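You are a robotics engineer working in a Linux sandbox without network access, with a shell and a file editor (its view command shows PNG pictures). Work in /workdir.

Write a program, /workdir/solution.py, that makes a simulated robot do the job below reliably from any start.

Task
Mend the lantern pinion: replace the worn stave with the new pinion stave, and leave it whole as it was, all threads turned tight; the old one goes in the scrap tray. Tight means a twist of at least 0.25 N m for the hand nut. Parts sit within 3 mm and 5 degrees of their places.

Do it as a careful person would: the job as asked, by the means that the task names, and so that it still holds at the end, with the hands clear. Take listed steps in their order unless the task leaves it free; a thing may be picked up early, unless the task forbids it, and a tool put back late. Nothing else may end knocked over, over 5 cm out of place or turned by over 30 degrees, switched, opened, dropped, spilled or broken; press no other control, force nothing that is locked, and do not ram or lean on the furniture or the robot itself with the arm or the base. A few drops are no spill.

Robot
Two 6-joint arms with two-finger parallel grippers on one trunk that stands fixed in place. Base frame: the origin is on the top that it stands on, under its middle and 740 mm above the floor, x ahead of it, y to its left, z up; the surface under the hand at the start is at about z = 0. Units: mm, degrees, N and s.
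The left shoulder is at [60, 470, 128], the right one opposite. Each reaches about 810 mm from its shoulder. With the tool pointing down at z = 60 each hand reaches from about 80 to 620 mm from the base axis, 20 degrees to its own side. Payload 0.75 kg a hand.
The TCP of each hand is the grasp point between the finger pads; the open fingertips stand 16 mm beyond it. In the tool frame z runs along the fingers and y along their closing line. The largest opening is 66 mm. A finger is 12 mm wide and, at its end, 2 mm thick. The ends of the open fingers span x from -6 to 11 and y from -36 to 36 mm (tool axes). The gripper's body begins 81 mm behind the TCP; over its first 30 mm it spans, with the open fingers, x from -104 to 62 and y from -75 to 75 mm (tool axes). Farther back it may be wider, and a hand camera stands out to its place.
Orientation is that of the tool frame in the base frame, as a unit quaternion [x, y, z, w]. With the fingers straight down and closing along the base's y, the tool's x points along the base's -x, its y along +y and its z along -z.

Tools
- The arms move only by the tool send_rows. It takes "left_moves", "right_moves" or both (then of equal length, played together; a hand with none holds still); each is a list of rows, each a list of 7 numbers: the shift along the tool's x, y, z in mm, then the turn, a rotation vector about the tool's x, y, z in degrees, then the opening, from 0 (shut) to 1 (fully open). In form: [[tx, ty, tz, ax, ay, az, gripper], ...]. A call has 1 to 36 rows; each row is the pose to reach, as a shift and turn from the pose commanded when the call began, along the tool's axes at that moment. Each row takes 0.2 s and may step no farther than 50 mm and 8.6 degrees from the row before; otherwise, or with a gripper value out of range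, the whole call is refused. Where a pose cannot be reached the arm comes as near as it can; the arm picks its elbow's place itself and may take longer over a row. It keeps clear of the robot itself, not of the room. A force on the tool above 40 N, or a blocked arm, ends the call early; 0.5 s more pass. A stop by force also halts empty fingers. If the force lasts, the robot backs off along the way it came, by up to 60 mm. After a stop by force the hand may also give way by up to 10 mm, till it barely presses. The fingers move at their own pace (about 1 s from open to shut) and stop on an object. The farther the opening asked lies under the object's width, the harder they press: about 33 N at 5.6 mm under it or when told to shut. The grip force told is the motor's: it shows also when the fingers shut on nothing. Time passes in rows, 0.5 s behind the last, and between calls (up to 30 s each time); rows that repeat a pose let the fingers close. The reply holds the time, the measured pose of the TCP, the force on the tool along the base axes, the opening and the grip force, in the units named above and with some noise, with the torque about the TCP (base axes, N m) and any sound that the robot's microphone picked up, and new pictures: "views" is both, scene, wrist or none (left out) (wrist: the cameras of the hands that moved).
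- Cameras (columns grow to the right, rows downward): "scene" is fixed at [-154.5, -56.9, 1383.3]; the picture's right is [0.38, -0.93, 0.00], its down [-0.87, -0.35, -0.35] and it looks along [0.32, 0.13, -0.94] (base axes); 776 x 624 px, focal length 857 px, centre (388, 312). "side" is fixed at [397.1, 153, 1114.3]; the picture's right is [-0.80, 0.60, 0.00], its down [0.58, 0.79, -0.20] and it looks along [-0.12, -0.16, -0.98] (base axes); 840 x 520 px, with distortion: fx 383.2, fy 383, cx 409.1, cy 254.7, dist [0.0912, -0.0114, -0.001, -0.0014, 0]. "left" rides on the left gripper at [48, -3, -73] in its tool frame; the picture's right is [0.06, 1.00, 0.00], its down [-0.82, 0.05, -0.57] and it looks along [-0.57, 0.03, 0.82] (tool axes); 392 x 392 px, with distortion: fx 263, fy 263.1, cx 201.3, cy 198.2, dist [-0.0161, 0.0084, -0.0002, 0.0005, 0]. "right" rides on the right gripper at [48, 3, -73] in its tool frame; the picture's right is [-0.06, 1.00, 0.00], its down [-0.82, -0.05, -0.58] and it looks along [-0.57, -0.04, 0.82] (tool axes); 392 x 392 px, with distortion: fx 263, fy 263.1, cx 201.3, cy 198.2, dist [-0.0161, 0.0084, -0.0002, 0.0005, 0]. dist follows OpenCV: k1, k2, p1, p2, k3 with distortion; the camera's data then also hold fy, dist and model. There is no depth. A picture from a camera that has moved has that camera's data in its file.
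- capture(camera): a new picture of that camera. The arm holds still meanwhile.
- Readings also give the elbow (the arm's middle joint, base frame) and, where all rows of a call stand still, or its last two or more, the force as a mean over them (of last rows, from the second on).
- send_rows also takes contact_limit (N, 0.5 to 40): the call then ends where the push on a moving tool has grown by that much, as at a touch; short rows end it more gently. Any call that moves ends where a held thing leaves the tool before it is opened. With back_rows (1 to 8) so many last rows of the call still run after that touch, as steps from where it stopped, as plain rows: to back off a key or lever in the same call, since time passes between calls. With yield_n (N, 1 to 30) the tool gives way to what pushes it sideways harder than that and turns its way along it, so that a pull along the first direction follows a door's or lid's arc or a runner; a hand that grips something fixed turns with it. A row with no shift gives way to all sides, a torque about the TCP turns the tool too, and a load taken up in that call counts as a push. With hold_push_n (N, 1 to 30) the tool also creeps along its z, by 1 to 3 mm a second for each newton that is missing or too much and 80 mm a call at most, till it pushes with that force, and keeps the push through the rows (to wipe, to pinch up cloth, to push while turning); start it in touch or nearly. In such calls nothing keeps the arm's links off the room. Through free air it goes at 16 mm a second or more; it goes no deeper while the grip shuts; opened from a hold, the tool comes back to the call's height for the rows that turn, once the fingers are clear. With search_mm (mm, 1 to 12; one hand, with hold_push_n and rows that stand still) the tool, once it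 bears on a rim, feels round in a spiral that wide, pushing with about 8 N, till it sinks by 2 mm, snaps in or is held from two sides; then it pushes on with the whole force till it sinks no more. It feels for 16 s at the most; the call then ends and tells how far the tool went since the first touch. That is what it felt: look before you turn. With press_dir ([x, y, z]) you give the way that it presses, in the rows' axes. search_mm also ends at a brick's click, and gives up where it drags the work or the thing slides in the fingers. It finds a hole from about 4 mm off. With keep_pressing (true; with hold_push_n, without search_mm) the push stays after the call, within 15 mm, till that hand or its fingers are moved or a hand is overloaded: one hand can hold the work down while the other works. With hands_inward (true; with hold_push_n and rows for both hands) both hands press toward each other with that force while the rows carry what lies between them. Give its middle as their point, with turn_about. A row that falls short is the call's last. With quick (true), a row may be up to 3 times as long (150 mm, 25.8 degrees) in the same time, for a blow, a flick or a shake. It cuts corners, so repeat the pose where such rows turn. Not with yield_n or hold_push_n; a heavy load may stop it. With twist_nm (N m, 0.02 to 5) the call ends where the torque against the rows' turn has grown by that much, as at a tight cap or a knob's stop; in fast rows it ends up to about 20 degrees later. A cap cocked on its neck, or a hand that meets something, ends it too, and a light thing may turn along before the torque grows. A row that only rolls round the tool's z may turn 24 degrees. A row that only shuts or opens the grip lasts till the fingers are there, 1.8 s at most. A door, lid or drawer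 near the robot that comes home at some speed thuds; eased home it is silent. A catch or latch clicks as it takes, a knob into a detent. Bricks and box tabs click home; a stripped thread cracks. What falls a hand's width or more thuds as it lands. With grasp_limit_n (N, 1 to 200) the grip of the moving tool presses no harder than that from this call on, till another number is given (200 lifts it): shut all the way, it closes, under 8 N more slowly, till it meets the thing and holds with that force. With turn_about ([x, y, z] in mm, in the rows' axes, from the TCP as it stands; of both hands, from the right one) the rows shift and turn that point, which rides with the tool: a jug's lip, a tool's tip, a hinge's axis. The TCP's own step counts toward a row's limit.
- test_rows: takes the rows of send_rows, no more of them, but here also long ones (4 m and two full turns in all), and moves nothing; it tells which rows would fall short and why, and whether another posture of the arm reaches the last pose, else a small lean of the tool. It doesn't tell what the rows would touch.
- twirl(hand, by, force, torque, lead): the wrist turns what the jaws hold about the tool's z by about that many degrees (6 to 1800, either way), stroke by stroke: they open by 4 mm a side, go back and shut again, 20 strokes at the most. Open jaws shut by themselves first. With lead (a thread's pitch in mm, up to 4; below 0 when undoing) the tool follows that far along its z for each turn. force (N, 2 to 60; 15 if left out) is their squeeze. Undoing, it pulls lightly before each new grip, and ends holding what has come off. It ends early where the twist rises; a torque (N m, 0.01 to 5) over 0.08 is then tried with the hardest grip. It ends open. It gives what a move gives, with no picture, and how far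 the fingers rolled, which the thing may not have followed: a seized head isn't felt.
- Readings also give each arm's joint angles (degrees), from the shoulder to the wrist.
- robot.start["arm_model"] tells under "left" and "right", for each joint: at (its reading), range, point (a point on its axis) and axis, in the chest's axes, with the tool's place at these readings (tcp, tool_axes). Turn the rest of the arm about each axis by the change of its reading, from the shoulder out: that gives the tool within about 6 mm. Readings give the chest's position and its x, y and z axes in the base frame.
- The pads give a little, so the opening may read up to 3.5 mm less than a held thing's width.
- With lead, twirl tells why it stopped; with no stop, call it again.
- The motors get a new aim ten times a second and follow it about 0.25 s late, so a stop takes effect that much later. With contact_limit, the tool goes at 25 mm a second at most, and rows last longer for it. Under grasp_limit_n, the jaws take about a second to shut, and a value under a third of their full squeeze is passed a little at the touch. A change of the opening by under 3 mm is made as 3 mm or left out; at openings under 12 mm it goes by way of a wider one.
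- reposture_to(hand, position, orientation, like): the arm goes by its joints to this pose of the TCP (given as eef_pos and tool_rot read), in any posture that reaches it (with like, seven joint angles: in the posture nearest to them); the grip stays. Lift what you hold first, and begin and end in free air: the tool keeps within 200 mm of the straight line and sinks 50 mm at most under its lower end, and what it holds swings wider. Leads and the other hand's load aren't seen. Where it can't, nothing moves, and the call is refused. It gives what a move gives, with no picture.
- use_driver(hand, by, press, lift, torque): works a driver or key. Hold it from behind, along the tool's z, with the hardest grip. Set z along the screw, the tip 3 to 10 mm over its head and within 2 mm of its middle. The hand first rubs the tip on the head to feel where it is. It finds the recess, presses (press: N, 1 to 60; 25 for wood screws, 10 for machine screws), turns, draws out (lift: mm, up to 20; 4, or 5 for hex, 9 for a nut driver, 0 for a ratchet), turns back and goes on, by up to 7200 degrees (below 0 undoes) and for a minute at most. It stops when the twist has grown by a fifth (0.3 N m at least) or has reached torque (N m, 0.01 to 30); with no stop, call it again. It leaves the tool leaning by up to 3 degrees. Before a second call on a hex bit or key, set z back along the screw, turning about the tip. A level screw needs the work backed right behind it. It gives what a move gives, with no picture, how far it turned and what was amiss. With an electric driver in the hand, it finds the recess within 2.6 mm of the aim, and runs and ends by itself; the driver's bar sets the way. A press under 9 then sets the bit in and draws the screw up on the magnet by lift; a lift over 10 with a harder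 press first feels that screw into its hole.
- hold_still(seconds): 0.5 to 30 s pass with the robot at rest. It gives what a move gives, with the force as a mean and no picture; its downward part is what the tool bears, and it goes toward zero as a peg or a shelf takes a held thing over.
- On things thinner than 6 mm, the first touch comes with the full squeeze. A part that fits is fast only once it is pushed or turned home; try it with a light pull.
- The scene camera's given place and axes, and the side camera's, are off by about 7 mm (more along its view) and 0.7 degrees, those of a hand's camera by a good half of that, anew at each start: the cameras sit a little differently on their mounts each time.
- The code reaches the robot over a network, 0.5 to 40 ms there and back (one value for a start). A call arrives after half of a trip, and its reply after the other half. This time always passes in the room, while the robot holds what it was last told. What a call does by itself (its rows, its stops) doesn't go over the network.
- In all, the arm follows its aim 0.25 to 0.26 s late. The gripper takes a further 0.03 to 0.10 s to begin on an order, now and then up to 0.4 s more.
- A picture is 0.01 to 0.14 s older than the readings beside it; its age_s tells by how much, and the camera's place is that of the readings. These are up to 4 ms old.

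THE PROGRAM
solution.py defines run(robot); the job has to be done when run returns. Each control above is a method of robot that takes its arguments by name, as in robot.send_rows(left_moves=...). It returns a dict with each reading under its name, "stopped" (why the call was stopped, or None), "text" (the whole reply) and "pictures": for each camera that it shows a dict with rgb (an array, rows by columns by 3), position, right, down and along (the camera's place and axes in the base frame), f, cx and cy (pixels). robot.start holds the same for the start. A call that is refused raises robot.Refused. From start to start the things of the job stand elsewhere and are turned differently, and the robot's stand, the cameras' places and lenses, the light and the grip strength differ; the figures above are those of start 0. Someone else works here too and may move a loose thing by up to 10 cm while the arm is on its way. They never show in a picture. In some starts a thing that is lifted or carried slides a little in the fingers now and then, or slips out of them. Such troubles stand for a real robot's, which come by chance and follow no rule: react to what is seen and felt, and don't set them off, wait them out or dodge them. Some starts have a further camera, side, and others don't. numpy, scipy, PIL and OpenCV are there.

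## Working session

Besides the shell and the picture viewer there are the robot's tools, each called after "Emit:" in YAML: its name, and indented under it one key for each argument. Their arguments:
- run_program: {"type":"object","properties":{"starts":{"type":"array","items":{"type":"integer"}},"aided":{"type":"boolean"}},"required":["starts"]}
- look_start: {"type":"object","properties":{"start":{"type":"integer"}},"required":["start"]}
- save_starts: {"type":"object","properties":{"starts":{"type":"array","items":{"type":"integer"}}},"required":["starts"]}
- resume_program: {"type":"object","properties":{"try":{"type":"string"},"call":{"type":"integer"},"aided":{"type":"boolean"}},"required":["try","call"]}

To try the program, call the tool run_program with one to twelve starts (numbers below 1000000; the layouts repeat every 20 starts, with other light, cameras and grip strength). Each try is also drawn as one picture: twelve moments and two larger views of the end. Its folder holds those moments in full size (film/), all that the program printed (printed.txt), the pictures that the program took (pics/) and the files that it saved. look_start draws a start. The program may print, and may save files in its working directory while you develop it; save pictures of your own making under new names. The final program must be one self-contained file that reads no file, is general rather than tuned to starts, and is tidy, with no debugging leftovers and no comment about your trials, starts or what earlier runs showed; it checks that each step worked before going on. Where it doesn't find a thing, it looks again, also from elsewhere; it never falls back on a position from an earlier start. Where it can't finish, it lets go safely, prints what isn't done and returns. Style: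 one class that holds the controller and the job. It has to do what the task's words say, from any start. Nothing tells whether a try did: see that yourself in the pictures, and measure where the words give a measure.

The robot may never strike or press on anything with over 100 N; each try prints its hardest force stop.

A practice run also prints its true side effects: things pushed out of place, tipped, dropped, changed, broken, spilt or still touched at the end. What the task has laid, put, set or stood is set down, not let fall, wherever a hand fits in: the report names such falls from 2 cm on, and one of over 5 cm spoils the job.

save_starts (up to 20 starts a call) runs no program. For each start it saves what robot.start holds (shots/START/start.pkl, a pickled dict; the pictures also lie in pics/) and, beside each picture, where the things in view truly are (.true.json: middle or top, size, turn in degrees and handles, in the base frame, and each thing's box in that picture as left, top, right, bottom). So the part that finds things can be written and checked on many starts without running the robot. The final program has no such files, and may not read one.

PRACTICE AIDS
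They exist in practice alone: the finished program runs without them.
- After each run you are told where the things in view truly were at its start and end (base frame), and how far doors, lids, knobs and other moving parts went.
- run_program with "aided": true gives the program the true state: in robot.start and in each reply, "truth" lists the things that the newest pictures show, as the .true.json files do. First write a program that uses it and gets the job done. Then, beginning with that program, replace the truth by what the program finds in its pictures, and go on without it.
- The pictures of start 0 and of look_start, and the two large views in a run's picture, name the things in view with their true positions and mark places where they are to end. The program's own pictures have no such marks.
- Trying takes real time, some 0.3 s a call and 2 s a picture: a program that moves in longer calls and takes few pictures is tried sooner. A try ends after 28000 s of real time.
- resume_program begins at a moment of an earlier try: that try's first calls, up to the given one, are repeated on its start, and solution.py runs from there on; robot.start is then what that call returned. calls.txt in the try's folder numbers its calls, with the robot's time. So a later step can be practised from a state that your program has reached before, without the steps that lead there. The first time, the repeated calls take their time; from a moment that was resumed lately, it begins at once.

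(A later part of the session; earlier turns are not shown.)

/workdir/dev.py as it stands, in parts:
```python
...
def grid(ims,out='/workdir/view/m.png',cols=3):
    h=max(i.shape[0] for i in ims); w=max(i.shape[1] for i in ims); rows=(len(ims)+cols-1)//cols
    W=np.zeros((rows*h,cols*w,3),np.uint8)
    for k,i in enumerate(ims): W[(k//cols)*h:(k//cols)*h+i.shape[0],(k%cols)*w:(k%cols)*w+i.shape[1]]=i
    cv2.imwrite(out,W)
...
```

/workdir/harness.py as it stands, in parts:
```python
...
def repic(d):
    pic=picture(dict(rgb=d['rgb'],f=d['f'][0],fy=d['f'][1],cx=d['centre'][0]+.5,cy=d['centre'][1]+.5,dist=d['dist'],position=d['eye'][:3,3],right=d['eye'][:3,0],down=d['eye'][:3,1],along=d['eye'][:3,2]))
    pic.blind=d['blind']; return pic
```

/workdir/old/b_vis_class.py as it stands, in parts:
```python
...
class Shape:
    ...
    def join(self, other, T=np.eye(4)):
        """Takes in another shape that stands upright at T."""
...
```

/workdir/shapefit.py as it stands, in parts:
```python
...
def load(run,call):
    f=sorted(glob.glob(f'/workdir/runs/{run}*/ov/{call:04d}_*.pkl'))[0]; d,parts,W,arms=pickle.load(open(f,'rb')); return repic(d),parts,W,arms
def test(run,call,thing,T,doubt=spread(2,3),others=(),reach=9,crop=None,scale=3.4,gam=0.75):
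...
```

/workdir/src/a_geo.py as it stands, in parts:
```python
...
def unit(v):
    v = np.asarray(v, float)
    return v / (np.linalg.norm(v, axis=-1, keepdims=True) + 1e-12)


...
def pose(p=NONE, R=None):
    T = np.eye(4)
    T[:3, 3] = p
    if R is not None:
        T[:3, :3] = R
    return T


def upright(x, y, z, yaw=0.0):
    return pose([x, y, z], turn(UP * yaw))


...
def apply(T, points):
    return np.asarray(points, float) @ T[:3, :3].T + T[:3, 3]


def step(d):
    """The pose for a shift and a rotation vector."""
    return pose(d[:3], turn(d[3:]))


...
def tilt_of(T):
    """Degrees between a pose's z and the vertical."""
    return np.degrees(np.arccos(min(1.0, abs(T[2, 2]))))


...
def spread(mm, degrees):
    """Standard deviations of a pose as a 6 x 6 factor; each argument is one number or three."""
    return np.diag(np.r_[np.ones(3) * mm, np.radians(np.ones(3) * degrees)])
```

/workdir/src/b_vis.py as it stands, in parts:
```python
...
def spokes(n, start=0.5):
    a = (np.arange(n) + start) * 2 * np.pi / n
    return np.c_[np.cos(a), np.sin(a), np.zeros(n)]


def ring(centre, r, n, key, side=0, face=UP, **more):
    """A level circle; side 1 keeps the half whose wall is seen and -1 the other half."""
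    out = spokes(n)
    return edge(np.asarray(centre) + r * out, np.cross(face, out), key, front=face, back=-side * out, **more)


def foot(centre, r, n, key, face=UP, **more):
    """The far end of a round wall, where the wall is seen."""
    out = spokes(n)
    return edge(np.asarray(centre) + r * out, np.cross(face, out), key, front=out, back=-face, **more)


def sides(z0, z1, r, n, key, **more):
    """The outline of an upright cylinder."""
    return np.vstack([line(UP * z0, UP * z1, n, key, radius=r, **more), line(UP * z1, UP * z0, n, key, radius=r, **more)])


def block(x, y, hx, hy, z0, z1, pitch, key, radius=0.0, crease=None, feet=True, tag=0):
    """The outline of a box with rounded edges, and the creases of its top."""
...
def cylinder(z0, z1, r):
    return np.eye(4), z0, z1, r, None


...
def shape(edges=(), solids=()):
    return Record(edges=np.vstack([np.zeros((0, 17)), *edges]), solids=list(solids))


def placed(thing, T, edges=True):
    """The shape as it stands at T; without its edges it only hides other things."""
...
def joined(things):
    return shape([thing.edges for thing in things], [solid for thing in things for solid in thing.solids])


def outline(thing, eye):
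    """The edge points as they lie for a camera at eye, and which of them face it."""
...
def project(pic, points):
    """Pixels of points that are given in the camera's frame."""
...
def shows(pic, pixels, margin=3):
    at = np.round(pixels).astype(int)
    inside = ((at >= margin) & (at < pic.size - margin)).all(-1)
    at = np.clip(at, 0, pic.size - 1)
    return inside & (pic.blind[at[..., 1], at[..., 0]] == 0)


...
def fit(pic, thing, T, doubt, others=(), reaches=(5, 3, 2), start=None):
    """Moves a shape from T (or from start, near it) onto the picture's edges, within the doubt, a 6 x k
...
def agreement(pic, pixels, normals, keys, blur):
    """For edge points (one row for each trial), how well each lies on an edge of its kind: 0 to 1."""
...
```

View /workdir/view/m.png

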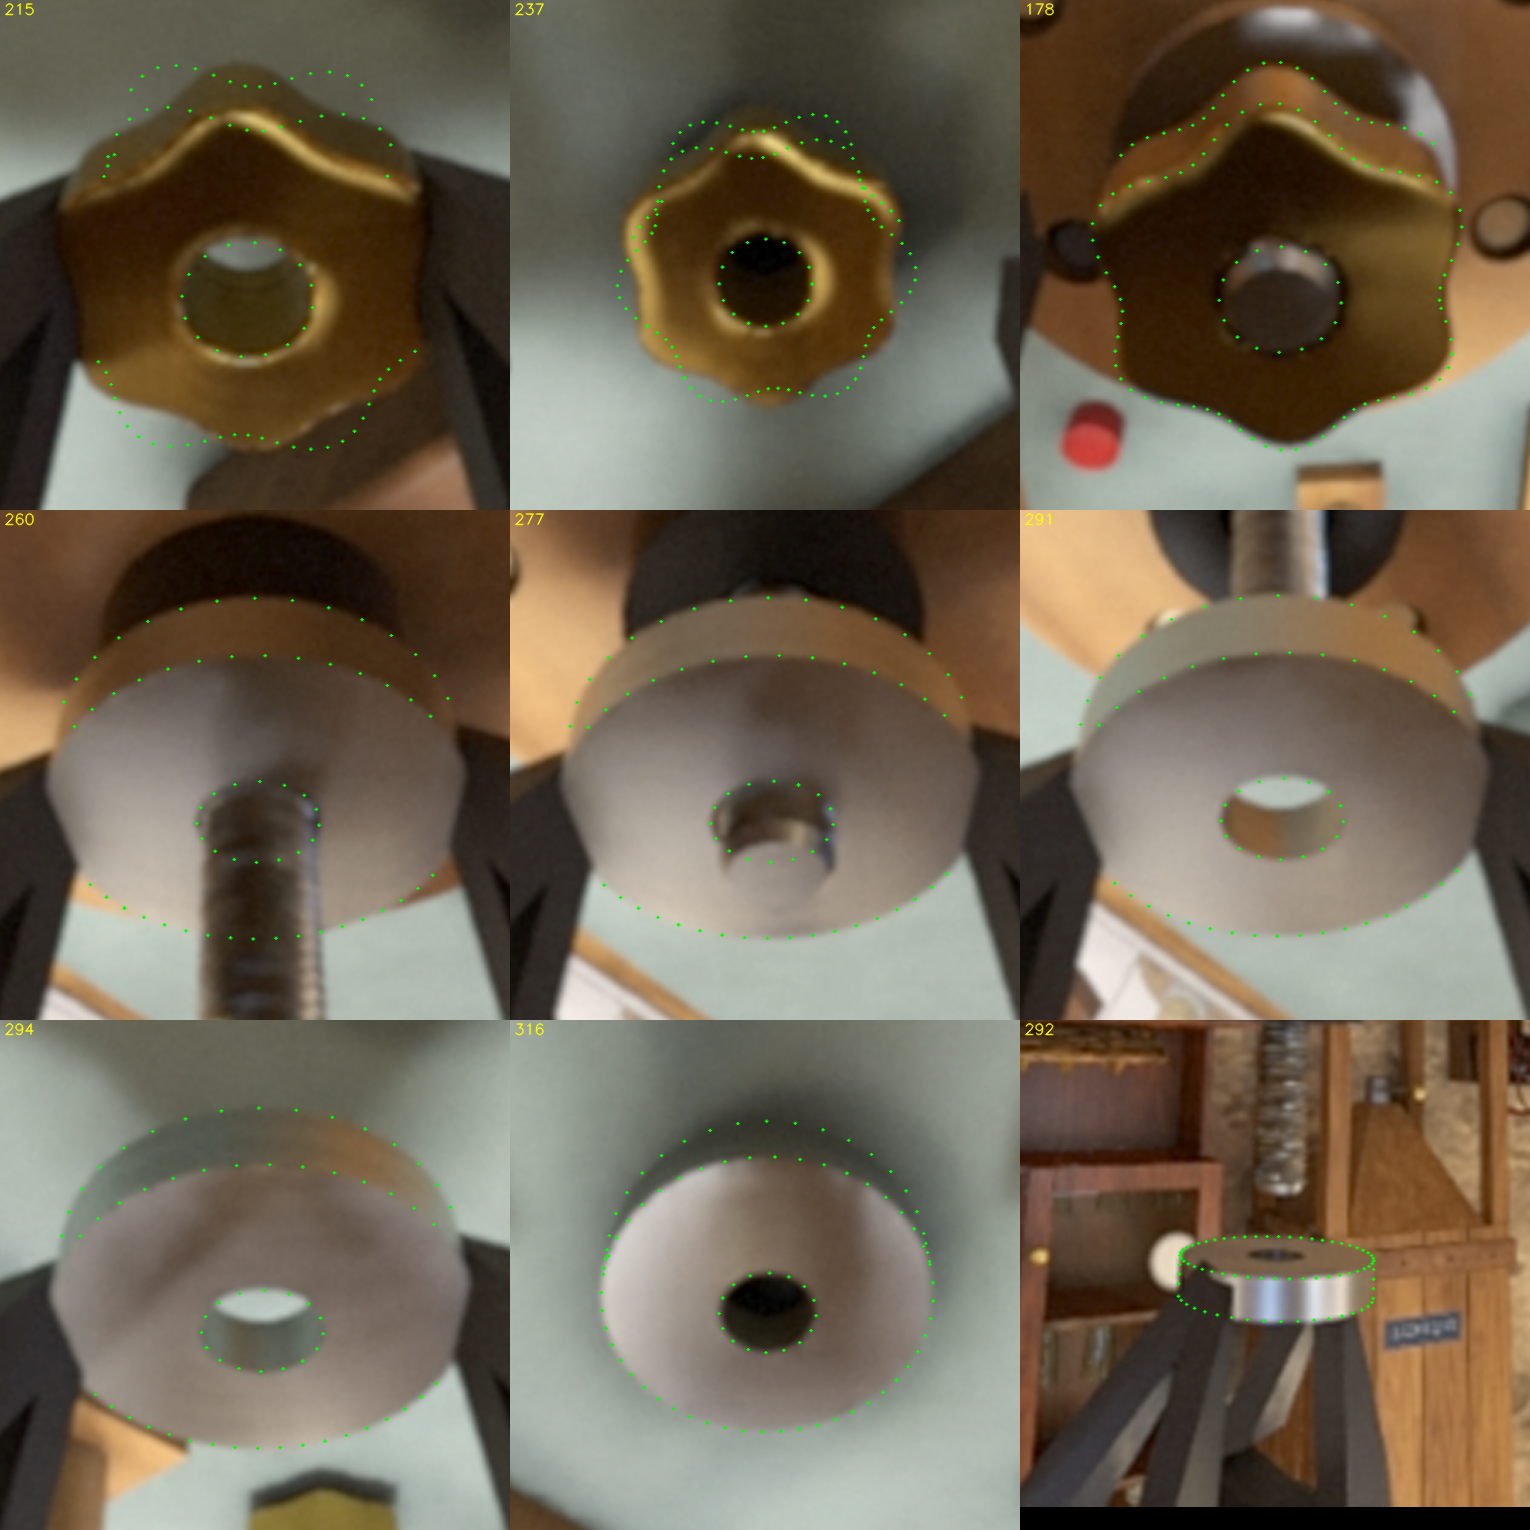

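```bash
cd /workdir; cat >> src/b_vis.py <<'E'


def scores(pic, thing, poses, blur=1.8, most=90):
    """How well the picture's edges bear out a shape at each of many poses."""
    e = thing.edges[::max(1, len(thing.edges) // most)]
    total = []
    for views in np.array_split(inv(pic.eye) @ poses, 1 + len(poses) // 1500):
        R = views[:, :3, :3].transpose(0, 2, 1).astype(np.float32)
        d, along, front, back = (e[:, k:k + 3].astype(np.float32) @ R for k in (0, 3, 10, 13))
        d += views[:, None, :3, 3]
        facing = (np.sum(d * front, 2) <= 0) & (np.sum(d * back, 2) >= 0) & (d[..., 2] > 15)
        if e[:, 6].any():
            d += e[:, 6:7] * unit(np.cross(d, along))
        pixels = project(pic, d)
        ahead = unit(project(pic, d + 0.1 * along) - pixels)
        agree = agreement(pic, pixels, ahead[..., ::-1] * [-1, 1], e[:, 7:10], blur)
        total.append(np.sum((agree - 0.12 * shows(pic, pixels)) * facing, 1))
    return np.concatenate(total)


def hunt(pic, thing, poses, doubt, others=(), keep=5, apart=2.0):
    """Fits a shape from the most promising of many poses; tells the best fit."""
    score, fits = scores(pic, thing, poses), []
    marks = poses[:, :3, 3:] + poses[:, :3, :3] @ (np.eye(3) * 25)
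    for _ in range(keep):
        best = score.argmax()
        if np.isfinite(score[best]):
            fits.append(fit(pic, thing, poses[best], doubt, others))
        score[np.abs(marks - marks[best]).max((1, 2)) < apart] = -np.inf
    return max(fits, key=lambda found: found.good)


def poses_of(shifts, rotvecs):
    poses = np.tile(np.eye(4), (len(shifts), 1, 1))
    poses[:, :3, 3], poses[:, :3, :3] = shifts, Rotation.from_rotvec(rotvecs).as_matrix()
    return poses


def lattice(*spans):
    """All combinations of the values in the spans, one in each row."""
    return np.stack(np.meshgrid(*[np.atleast_1d(np.asarray(span, float)) for span in spans]), -1).reshape(-1, len(spans))


def around(reach, pitch):
    return np.arange(-(reach // pitch), reach // pitch + 1) * pitch
E
cat > t2.py <<'E'
from shapefit import *
import shapefit
def test2(run,call,thing,poses,doubt,others=(),crop=None,scale=3.4):
    pic,P,W,A=load(run,call); t=time.time(); f=hunt(pic,thing,poses(P,W,A),doubt,others); print('hunt',len(poses(P,W,A)),round(time.time()-t,2))
    return test(run,call,thing,f.T,doubt,others,reach=0,crop=crop,scale=scale)
def inhand(n,h='right',yaw=12):
    def g(P,W,A):
        L=lattice(around(4,2),around(4,2),np.radians(around(12,4)),np.radians(around(yaw,3))); z=0*L[:,0]
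        return A[h][0]@pose(PAD)@poses_of(np.c_[L[:,0],z,L[:,1]],np.c_[z,L[:,2],z])@pose(-PAD)@P[n][1]@poses_of(np.zeros((len(L),3)),np.c_[z,z,L[:,3]])
    return g
def onboard(n,yaws=[0],r=60):
    def g(P,W,A):
        L=lattice(around(r,2),around(r,2),12,0,0,np.radians(yaws)); return poses_of(L[:,:3]+np.r_[P[n][0][:2,3],0],L[:,3:])
    return g
D=joined([DISC,HUB_TOP])
ims=[test2('013',215,NUT,inhand('nut',yaw=30),spread(1.5,3)),test2('013',237,NUT,onboard('nut',np.arange(0,60,12)),spread([2,2,.2],[.2,.2,5])),test2('013',389,D,inhand('disc'),spread(1.5,3),crop=[0,0,392,250],scale=1.3)]
for c in (343,365,366,386,387): im=test2('013',c,D,inhand('disc'),spread(1.5,3)); ims+=[im] if c in(366,387) else []
test2('013',410,D,onboard('disc',np.arange(0,60,6),20),spread([2,2,.2],[.2,.2,5]))
test('013',258,WASHER,upright(290,-40,168),spread([.2,.2,2],.2))
test('013',258,D,upright(290,-40,134),spread([.2,.2,2],.2))
W1=upright(291,-39,0)
ims.append(test('013',412,joined([SHAFT]+[placed(STAVE,pose(k)) for k in SOCKETS[[0,1,2,4,5]]]),W1,spread([1,1,1],.3),[cylinder(0,0,1)],crop=[125,125,275,310],scale=2.75))
test('013',412,STAND,W1,spread([1,1,.1],.1))
test('013',387,joined([SHAFT]+[placed(STAVE,pose(k)) for k in SOCKETS[[0,1,2,4,5]]]),W1,spread([1,1,1],.3))
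grid(ims,cols=3)
E
python t2.py
```

```text
hunt 3675 0.17
215 53 84 T [ 296.8 -174.7   50.8] yaw 106.5 tilt 3.6 moved [ 0.2 -0.4 -0.2] [-1.2 -0.1  0.6]
     36:-0.02(18/26) 37:-0.05(13/18) 38:+0.06(12/24) 39:+0.11(10/16)
hunt 18605 0.72
237 69 113 T [ 294.6 -174.3   12. ] yaw 49.7 tilt 0.1 moved [-0. -0.  0.] [ 0.   0.  -0.1]
     36:-0.11(32/46) 37:-0.17(14/26) 38:+0.16(13/25) 39:+0.29(10/16)
hunt 1575 0.11
389 108 152 T [ 304.  -408.8   48.2] yaw -37.5 tilt 0.6 moved [-0.  0.  0.] [0. 0. 0.]
     9:-0.02(37/43) 11:-0.05(56/56) 12:+0.09(11/13) 13:+0.02(1/1) 17:+0.34(1/19) 18:+0.12(2/20)
hunt 1575 0.1
343 97 146 T [289.8 -39.2 134.3] yaw 2.2 tilt 0.2 moved [-0. -0. -0.] [-0. -0.  0.]
     9:-0.00(28/40) 11:-0.01(46/51) 12:+0.00(13/13) 13:-0.20(1/1) 17:-0.32(5/21) 18:-0.25(4/20)
hunt 1575 0.1
365 100 151 T [290.7 -40.1 155.2] yaw 9.7 tilt 4.0 moved [-0. -0.  0.] [-0.  0.  0.]
     8:-0.20(2/2) 9:-0.00(26/41) 11:-0.05(52/55) 12:+0.03(13/13) 13:+0.02(1/1) 17:-0.60(0/19) 18:-0.05(6/20)
hunt 1575 0.1
366 99 182 T [290.  -38.1 155.9] yaw 9.6 tilt 5.0 moved [-0.4  0.   0.2] [-0.3  0.1 -1.1]
     8:+0.06(30/33) 9:-0.47(15/36) 10:+0.33(3/20) 11:-0.11(33/70) 12:-0.06(14/15) 13:-0.27(4/8)
hunt 1575 0.1
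386 86 155 T [291.8 -38.1 213.7] yaw 10.2 tilt 1.5 moved [-0.6 -0.9  0.8] [-0.1  0.5  1.3]
     9:+0.15(20/42) 11:+0.03(25/59) 12:-0.44(6/13) 13:-0.29(1/1) 17:-0.06(14/20) 18:-0.08(20/20)
hunt 1575 0.1
387 64 80 T [291.3 -37.4 213.9] yaw 9.7 tilt 0.4 moved [ 0.2 -0.6  0.1] [ 0.  -0.  -0.2]
     19:-0.14(4/20) 42:+0.05(60/60)
hunt 4410 0.23
410 156 198 T [ 303.  -409.1   12. ] yaw 22.3 tilt 0.7 moved [ 0.1 -0.  -0.1] [-0.  -0.4 -0. ]
     9:+0.03(55/55) 11:-0.33(59/70) 12:-0.14(12/13) 13:+0.07(6/8) 17:-0.12(12/32) 18:-0.25(12/20)
258 44 73 T [290.  -40.  174.6] yaw 0.0 tilt 0.3 moved [0.  0.  6.6] [-0.2 -0.1 -0. ]
     33:-0.17(39/48) 34:-0.47(4/19) 35:+1.06(1/6)
258 115 233 T [289.9 -40.  134.3] yaw 0.0 tilt 0.4 moved [-0.1 -0.   0.3] [-0.4 -0.1  0. ]
     8:+0.16(27/33) 9:+0.03(18/36) 10:+0.30(4/20) 11:+0.12(46/69) 12:-0.27(14/15) 13:-0.31(6/8) 17:+2.01(0/32) 18:-1.38(0/20)
412 228 290 T [291.2 -39.7  -1.4] yaw 0.3 tilt 0.3 moved [ 0.2 -0.7 -1.4] [-0.3 -0.   0.3]
     40:-0.14(85/90) 41:+0.37(26/51) 46:-0.13(21/25) 47:+0.33(39/48) 48:+0.11(26/26) 50:+0.42(4/14) 51:+0.04(17/20) 52:-0.63(10/16)
412 123 145 T [290.8 -39.1   0. ] yaw 0.1 tilt 0.2 moved [-0.2 -0.1  0. ] [0.1 0.2 0.1]
     1:-0.08(18/18) 2:+0.21(36/37) 4:+0.32(33/36) 5:-0.47(27/27) 7:+0.22(9/27)
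387 219 289 T [291.4 -39.7  -1.5] yaw 0.2 tilt 0.3 moved [ 0.4 -0.7 -1.5] [-0.3 -0.1  0.2]
     40:-0.04(88/90) 41:+0.31(28/51) 46:-0.00(22/25) 47:+0.19(30/47) 48:-0.06(26/26) 50:-1.41(1/14) 51:-0.02(13/20) 52:-0.45(11/16)
```

View /workdir/view/m.png

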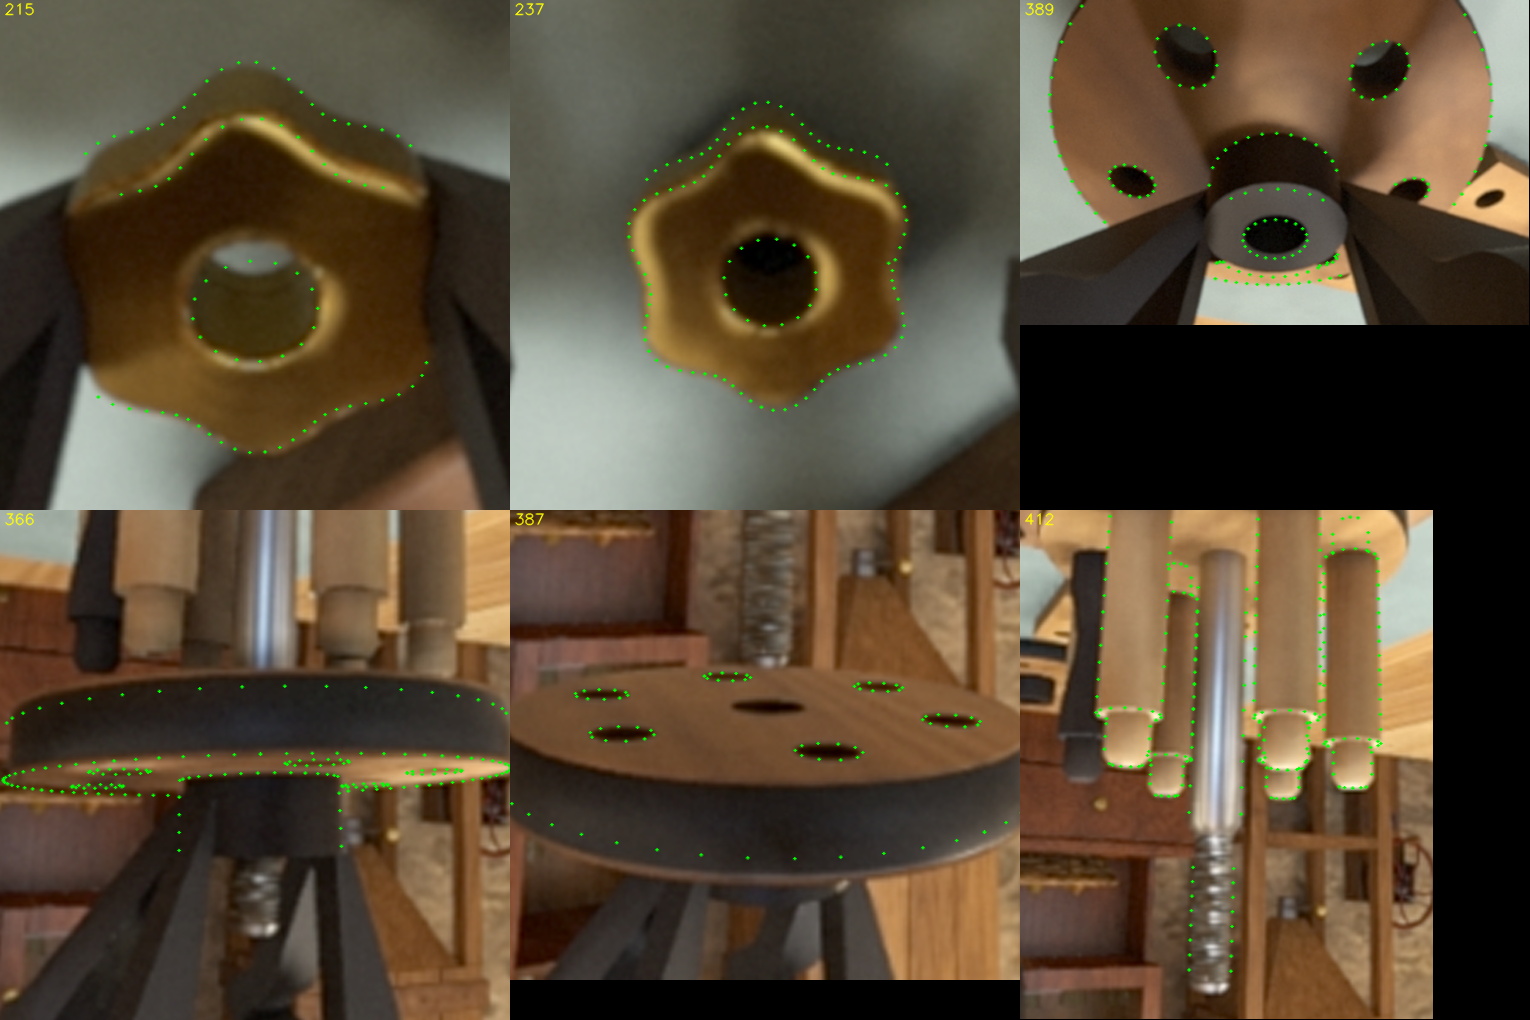

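```bash
cd /workdir; cat > bundle2.py <<'E'
from shapefit import *
P0=dict(ph=46.2,pr=3.2,px=75,py=85,bx=58.1,by=68.1,bz=48,br=5.6,lz1=71.5,lr=58.2,lz0=61.5,lr0=58.2,ltz=74,ltr=57.5,
 dz1=14,dr=58.2,dz0=2,dr0=58.2,dtz=16,dtr=57.5,hz=16,hr=6.25,R=41.1,hub=18.9,hubf=16,hubt=34,hubh=8.3,uz=0,ur=6.25,dz1u=14,dz0u=2,
 wz0=168,wz1=176,wr=22,wh=6.5,sr=8.5,tr=6,s0=74,s1=134,s2=147,tt=4.3,sh=7.8,th=5.5,hoz=23.4,hohr=6.2)
def disc(p):
    S=p['R']*spokes(6)
    return shape([ring(UP*p['dz1'],p['dr'],80,LIGHT,side=1,tag=8),ring(UP*p['dtz'],p['dtr'],80,WARM,side=-1,tag=9),foot(UP*p['dz0'],p['dr0'],48,DARK,tag=10),
      foot(UP*p['dz1u'],p['dr'],48,DARK,face=-UP,tag=19),ring(UP*p['dz0u'],p['dr0'],48,LIGHT,side=1,face=-UP,tag=53),
      *[ring(k+UP*p['hz'],p['hr'],14,DARK,tag=11) for k in S],*[ring(k+UP*p['uz'],p['ur'],10,DARK,face=-UP,tag=42) for k in S],
      foot(UP*p['hubf'],p['hub'],32,DARK,tag=12),sides(18,32,p['hub'],4,DARK,tag=13),ring(UP*p['hubt'],p['hub'],32,ANY,tag=17),ring(UP*p['hubt'],p['hubh'],20,DARK,tag=18)],[cylinder(0,15.5,57.5),cylinder(15,33.5,18.8)])
def stand(p):
    return shape([block(0,0,p['px'],p['py'],12,p['ph'],6,WARM,radius=p['pr'],tag=1)[:] if 0 else blk(p),*[ring([p['bx']*a,p['by']*b,p['bz']],p['br'],12,DARK,tag=4) for a in(-1,1) for b in(-1,1)],
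      ring(UP*p['lz1'],p['lr'],64,LIGHT,side=1,tag=5),foot(UP*p['lz0'],p['lr0'],64,DARK,tag=7),ring(UP*p['ltz'],p['ltr'],64,WARM,side=-1,tag=6),sides(80,160,p['sh'],10,ANY,tag=51),sides(170,203,p['th'],8,ANY,tag=52)],
      [box(0,0,12,45.5,74.5,84.5),cylinder(46,60,48),cylinder(60,73.5,57.5),cylinder(74,165,7.8),cylinder(165,206,5.5)])
def blk(p):
    b=block(0,0,75,85,12,46.2,6,WARM,radius=3.2,tag=1); b[:,6]=p['pr']; b[:,0]*=(p['px']-p['pr'])/71.8; b[:,1]*=(p['py']-p['pr'])/81.8; b[:,2]=np.where(b[:,2]>30,p['ph']-p['pr'],12+p['pr']); return b
def washer(p): return shape([ring(UP*p['wz1'],p['wr'],48,ANY,tag=30),foot(UP*p['wz0'],p['wr'],40,ANY,tag=31),ring(UP*p['wz1'],p['wh'],16,ANY,tag=32),sides(169,175,p['wr'],3,ANY,tag=35),ring(UP*p['wz0'],p['wr'],48,ANY,face=-UP,tag=33),foot(UP*p['wz1'],p['wr'],40,ANY,face=-UP,tag=34)],[cylinder(168,175.7,22)])
def stave(p): return shape([sides(76,132,p['sr'],12,ANY,tag=40),sides(135,144,p['tr'],3,ANY,tag=41),foot(UP*p['s0'],p['sr'],14,ANY,tag=46),ring(UP*p['s1'],p['sr'],14,ANY,tag=47),ring(UP*p['s2'],p['tt'],10,ANY,side=-1,tag=48)],[cylinder(61,146.5,6),cylinder(74,133.6,8.5)])
def build(p,kind):
    if kind=='disc': return disc(p)
    S=p['R']*spokes(6); L=[stand(p)]+[placed(stave(p),pose(k),i!=3) for i,k in enumerate(S)]
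    if 'd' in kind: L.append(placed(disc(p),pose(UP*134)))
    if 'w' in kind: L.append(washer(p))
    if 'n' in kind: L.append(placed(NUT,pose(UP*176),False))
    if 'c' in kind: L.append(placed(CAP,pose(UP*196),False))
    if 'b' in kind: L.append(BOARD)
    return joined(L)
items=[]
for run,sel in (('008',lambda c:'dwncb' if c<28 else None),('009',lambda c:'dwnb' if 74<=c<=127 else None),('013',lambda c:'dwb' if 238<=c<=258 else 'd' if 317<=c<=341 else 's' if c in(412,387) else None)):
    for f in sorted(glob.glob(f'runs/{run}*/ov/*.pkl')):
        c=int(f.split('/')[-1][:4]); k=sel(c)
        if k: d,P,W,A=pickle.load(open(f,'rb')); items.append([repic(d),k,W if 'b' in k else pose([1,1,0])@W,f'{run}:{c}'])
D=disc(P0)
for c in (365,366,386,387,389,409,410):
    pic,P,W,A=load('013',c); T=A['right'][0]@P['disc'][1] if P['disc'][0] is None else P['disc'][0]
    L=lattice(around(3,1.5),around(3,1.5),around(2,2),0,0,np.radians([7,10,13])); f=hunt(pic,D,T@poses_of(L[:,:3],L[:,3:]),spread(2,4)); items.append([pic,'disc',f.T,f'013:{c}'])
print(len(items)); p=dict(P0); keys=list(p); prior=np.array([0.05 if k in('px','py') else 0.15 if k in ('uz','s1','s2','wz0','wz1','hubt','s0') else 1.5 for k in keys])
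for it in range(4):
    H=np.diag(prior**-2.); g=-np.array([p[k]-P0[k] for k in keys])/prior**2; cache={}
    for item in items:
        pic,kind,T,name=item
        if kind not in cache: cache[kind]=(build(p,kind),[build({**p,k:p[k]+0.05},kind) for k in keys])
        th,var=cache[kind]; f=fit(pic,th,T,spread(5,3),reaches=(5,3,2) if it==0 else (3,2)); item[2]=T=f.T
        idx,pts,px,nr,pl,w,miss=pic.last; view=inv(pic.eye)@T; eye=inv(view)[:3,3]
        pr=lambda t,V: np.sum(project(pic,apply(V,outline(t,eye)[0][idx]))*nr,1); b=pr(th,view)
        A=np.stack([(pr(v,view)-b)/0.05 for v in var],1); B=np.stack([(pr(th,view@step(e))-b) for e in np.diag([.05]*3+[5e-4]*3)],1)
        sw=np.sqrt(w*0.3); A,B,m=A*sw[:,None],B*sw[:,None],miss*sw
        Pm=np.linalg.solve(B.T@B+1e-6*np.eye(6),B.T); A-=B@(Pm@A); m=m-B@(Pm@m); H+=A.T@A; g+=A.T@m
        if it==3: print(name,kind,f.good,f.seen,T[:3,3].round(1),round(tilt_of(T),1),end=' | ')
    d=np.linalg.solve(H,g); p={k:p[k]+x for k,x in zip(keys,d)}
sd=np.sqrt(np.diag(np.linalg.inv(H))); print(); print(' '.join(f'{k}={p[k]:.2f}({s:.2f})' for k,s in zip(keys,sd)))
E
python bundle2.py
```

```text
34
008:1 dwncb 574 634 [290.1 -40.2  -1.1] 0.2 | 008:2 dwncb 485 560 [290.1 -40.4  -1.4] 0.2 | 008:3 dwncb 528 616 [290.2 -40.4  -1.5] 0.2 | 008:4 dwncb 421 529 [290.1 -40.2  -0.9] 0.2 | 008:5 dwncb 309 403 [289.9 -39.9  -0.9] 0.2 | 008:6 dwncb 326 416 [290.1 -40.2  -0.6] 0.2 | 008:7 dwncb 228 277 [290.2 -40.   -0.6] 0.1 | 008:20 dwncb 221 269 [290.  -40.   -0.7] 0.1 | 008:27 dwncb 202 238 [289.9 -40.   -0.7] 0.1 | 009:74 dwnb 308 380 [289.7 -40.2  -0.9] 0.1 | 009:75 dwnb 235 288 [289.9 -40.4  -0.9] 0.1 | 009:126 dwnb 208 248 [290.1 -39.9  -0.7] 0.1 | 009:127 dwnb 488 602 [290.3 -40.8  -1.7] 0.2 | 013:238 dwb 304 346 [289.9 -40.   -0.6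] 0.2 | 013:239 dwb 218 255 [290.4 -40.3  -0.7] 0.2 | 013:240 dwb 218 251 [290.2 -39.8  -0.9] 0.2 | 013:250 dwb 215 246 [290.3 -40.1  -1.1] 0.1 | 013:257 dwb 215 240 [290.2 -40.2  -1.2] 0.1 | 013:258 dwb 482 611 [290.2 -40.6  -1.6] 0.1 | 013:317 d 318 368 [291.3 -38.1  -2.4] 0.2 | 013:318 d 159 190 [290.4 -39.5  -1. ] 0.2 | 013:319 d 160 185 [291.2 -39.9  -0.9] 0.3 | 013:331 d 154 194 [290.6 -40.1  -1.1] 0.2 | 013:340 d 143 186 [290.3 -40.1  -1.3] 0.1 | 013:341 d 399 513 [291.1 -39.   -1.5] 0.1 | 013:387 s 342 408 [291.1 -39.3  -1.3] 0.2 | 013:412 s 351 409 [291.  -39.3  -1.2] 0.1 | 013:365 disc 116 155 [290.5 -40.6 154. ] 4.0 | 013:366 disc 108 183 [290.9 -39.2 154. ] 4.2 | 013:386 disc 129 157 [290.7 -39.4 214.3] 0.4 | 013:387 disc 98 100 [291.1 -37.1 213.8] 0.5 | 013:389 disc 144 156 [ 303.7 -409.    47. ] 0.6 | 013:409 disc 174 180 [ 302.8 -409.3   11.1] 0.3 | 013:410 disc 196 198 [ 302.8 -409.3   11. ] 0.4 | 
ph=47.89(0.35) pr=4.32(0.51) px=75.02(0.04) py=84.98(0.05) bx=58.06(0.12) by=68.04(0.14) bz=49.12(0.20) br=5.62(0.08) lz1=72.46(0.25) lr=57.61(0.18) lz0=61.04(0.53) lr0=57.77(0.29) ltz=73.81(0.56) ltr=57.87(0.39) dz1=15.42(0.15) dr=57.75(0.12) dz0=1.23(0.20) dr0=57.79(0.20) dtz=15.97(0.14) dtr=57.90(0.09) hz=16.00(0.10) hr=6.14(0.02) R=40.95(0.05) hub=18.85(0.05) hubf=16.14(0.13) hubt=33.87(0.10) hubh=8.41(0.06) uz=0.00(0.15) ur=6.16(0.37) dz1u=14.51(0.46) dz0u=1.12(0.38) wz0=167.93(0.11) wz1=176.06(0.10) wr=21.98(0.05) wh=6.49(0.15) sr=8.45(0.06) tr=6.09(0.19) s0=74.01(0.12) s1=133.99(0.13) s2=146.98(0.13) tt=3.96(0.53) sh=7.97(0.18) th=5.72(0.09) hoz=23.40(1.50) hohr=6.20(1.50)
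```

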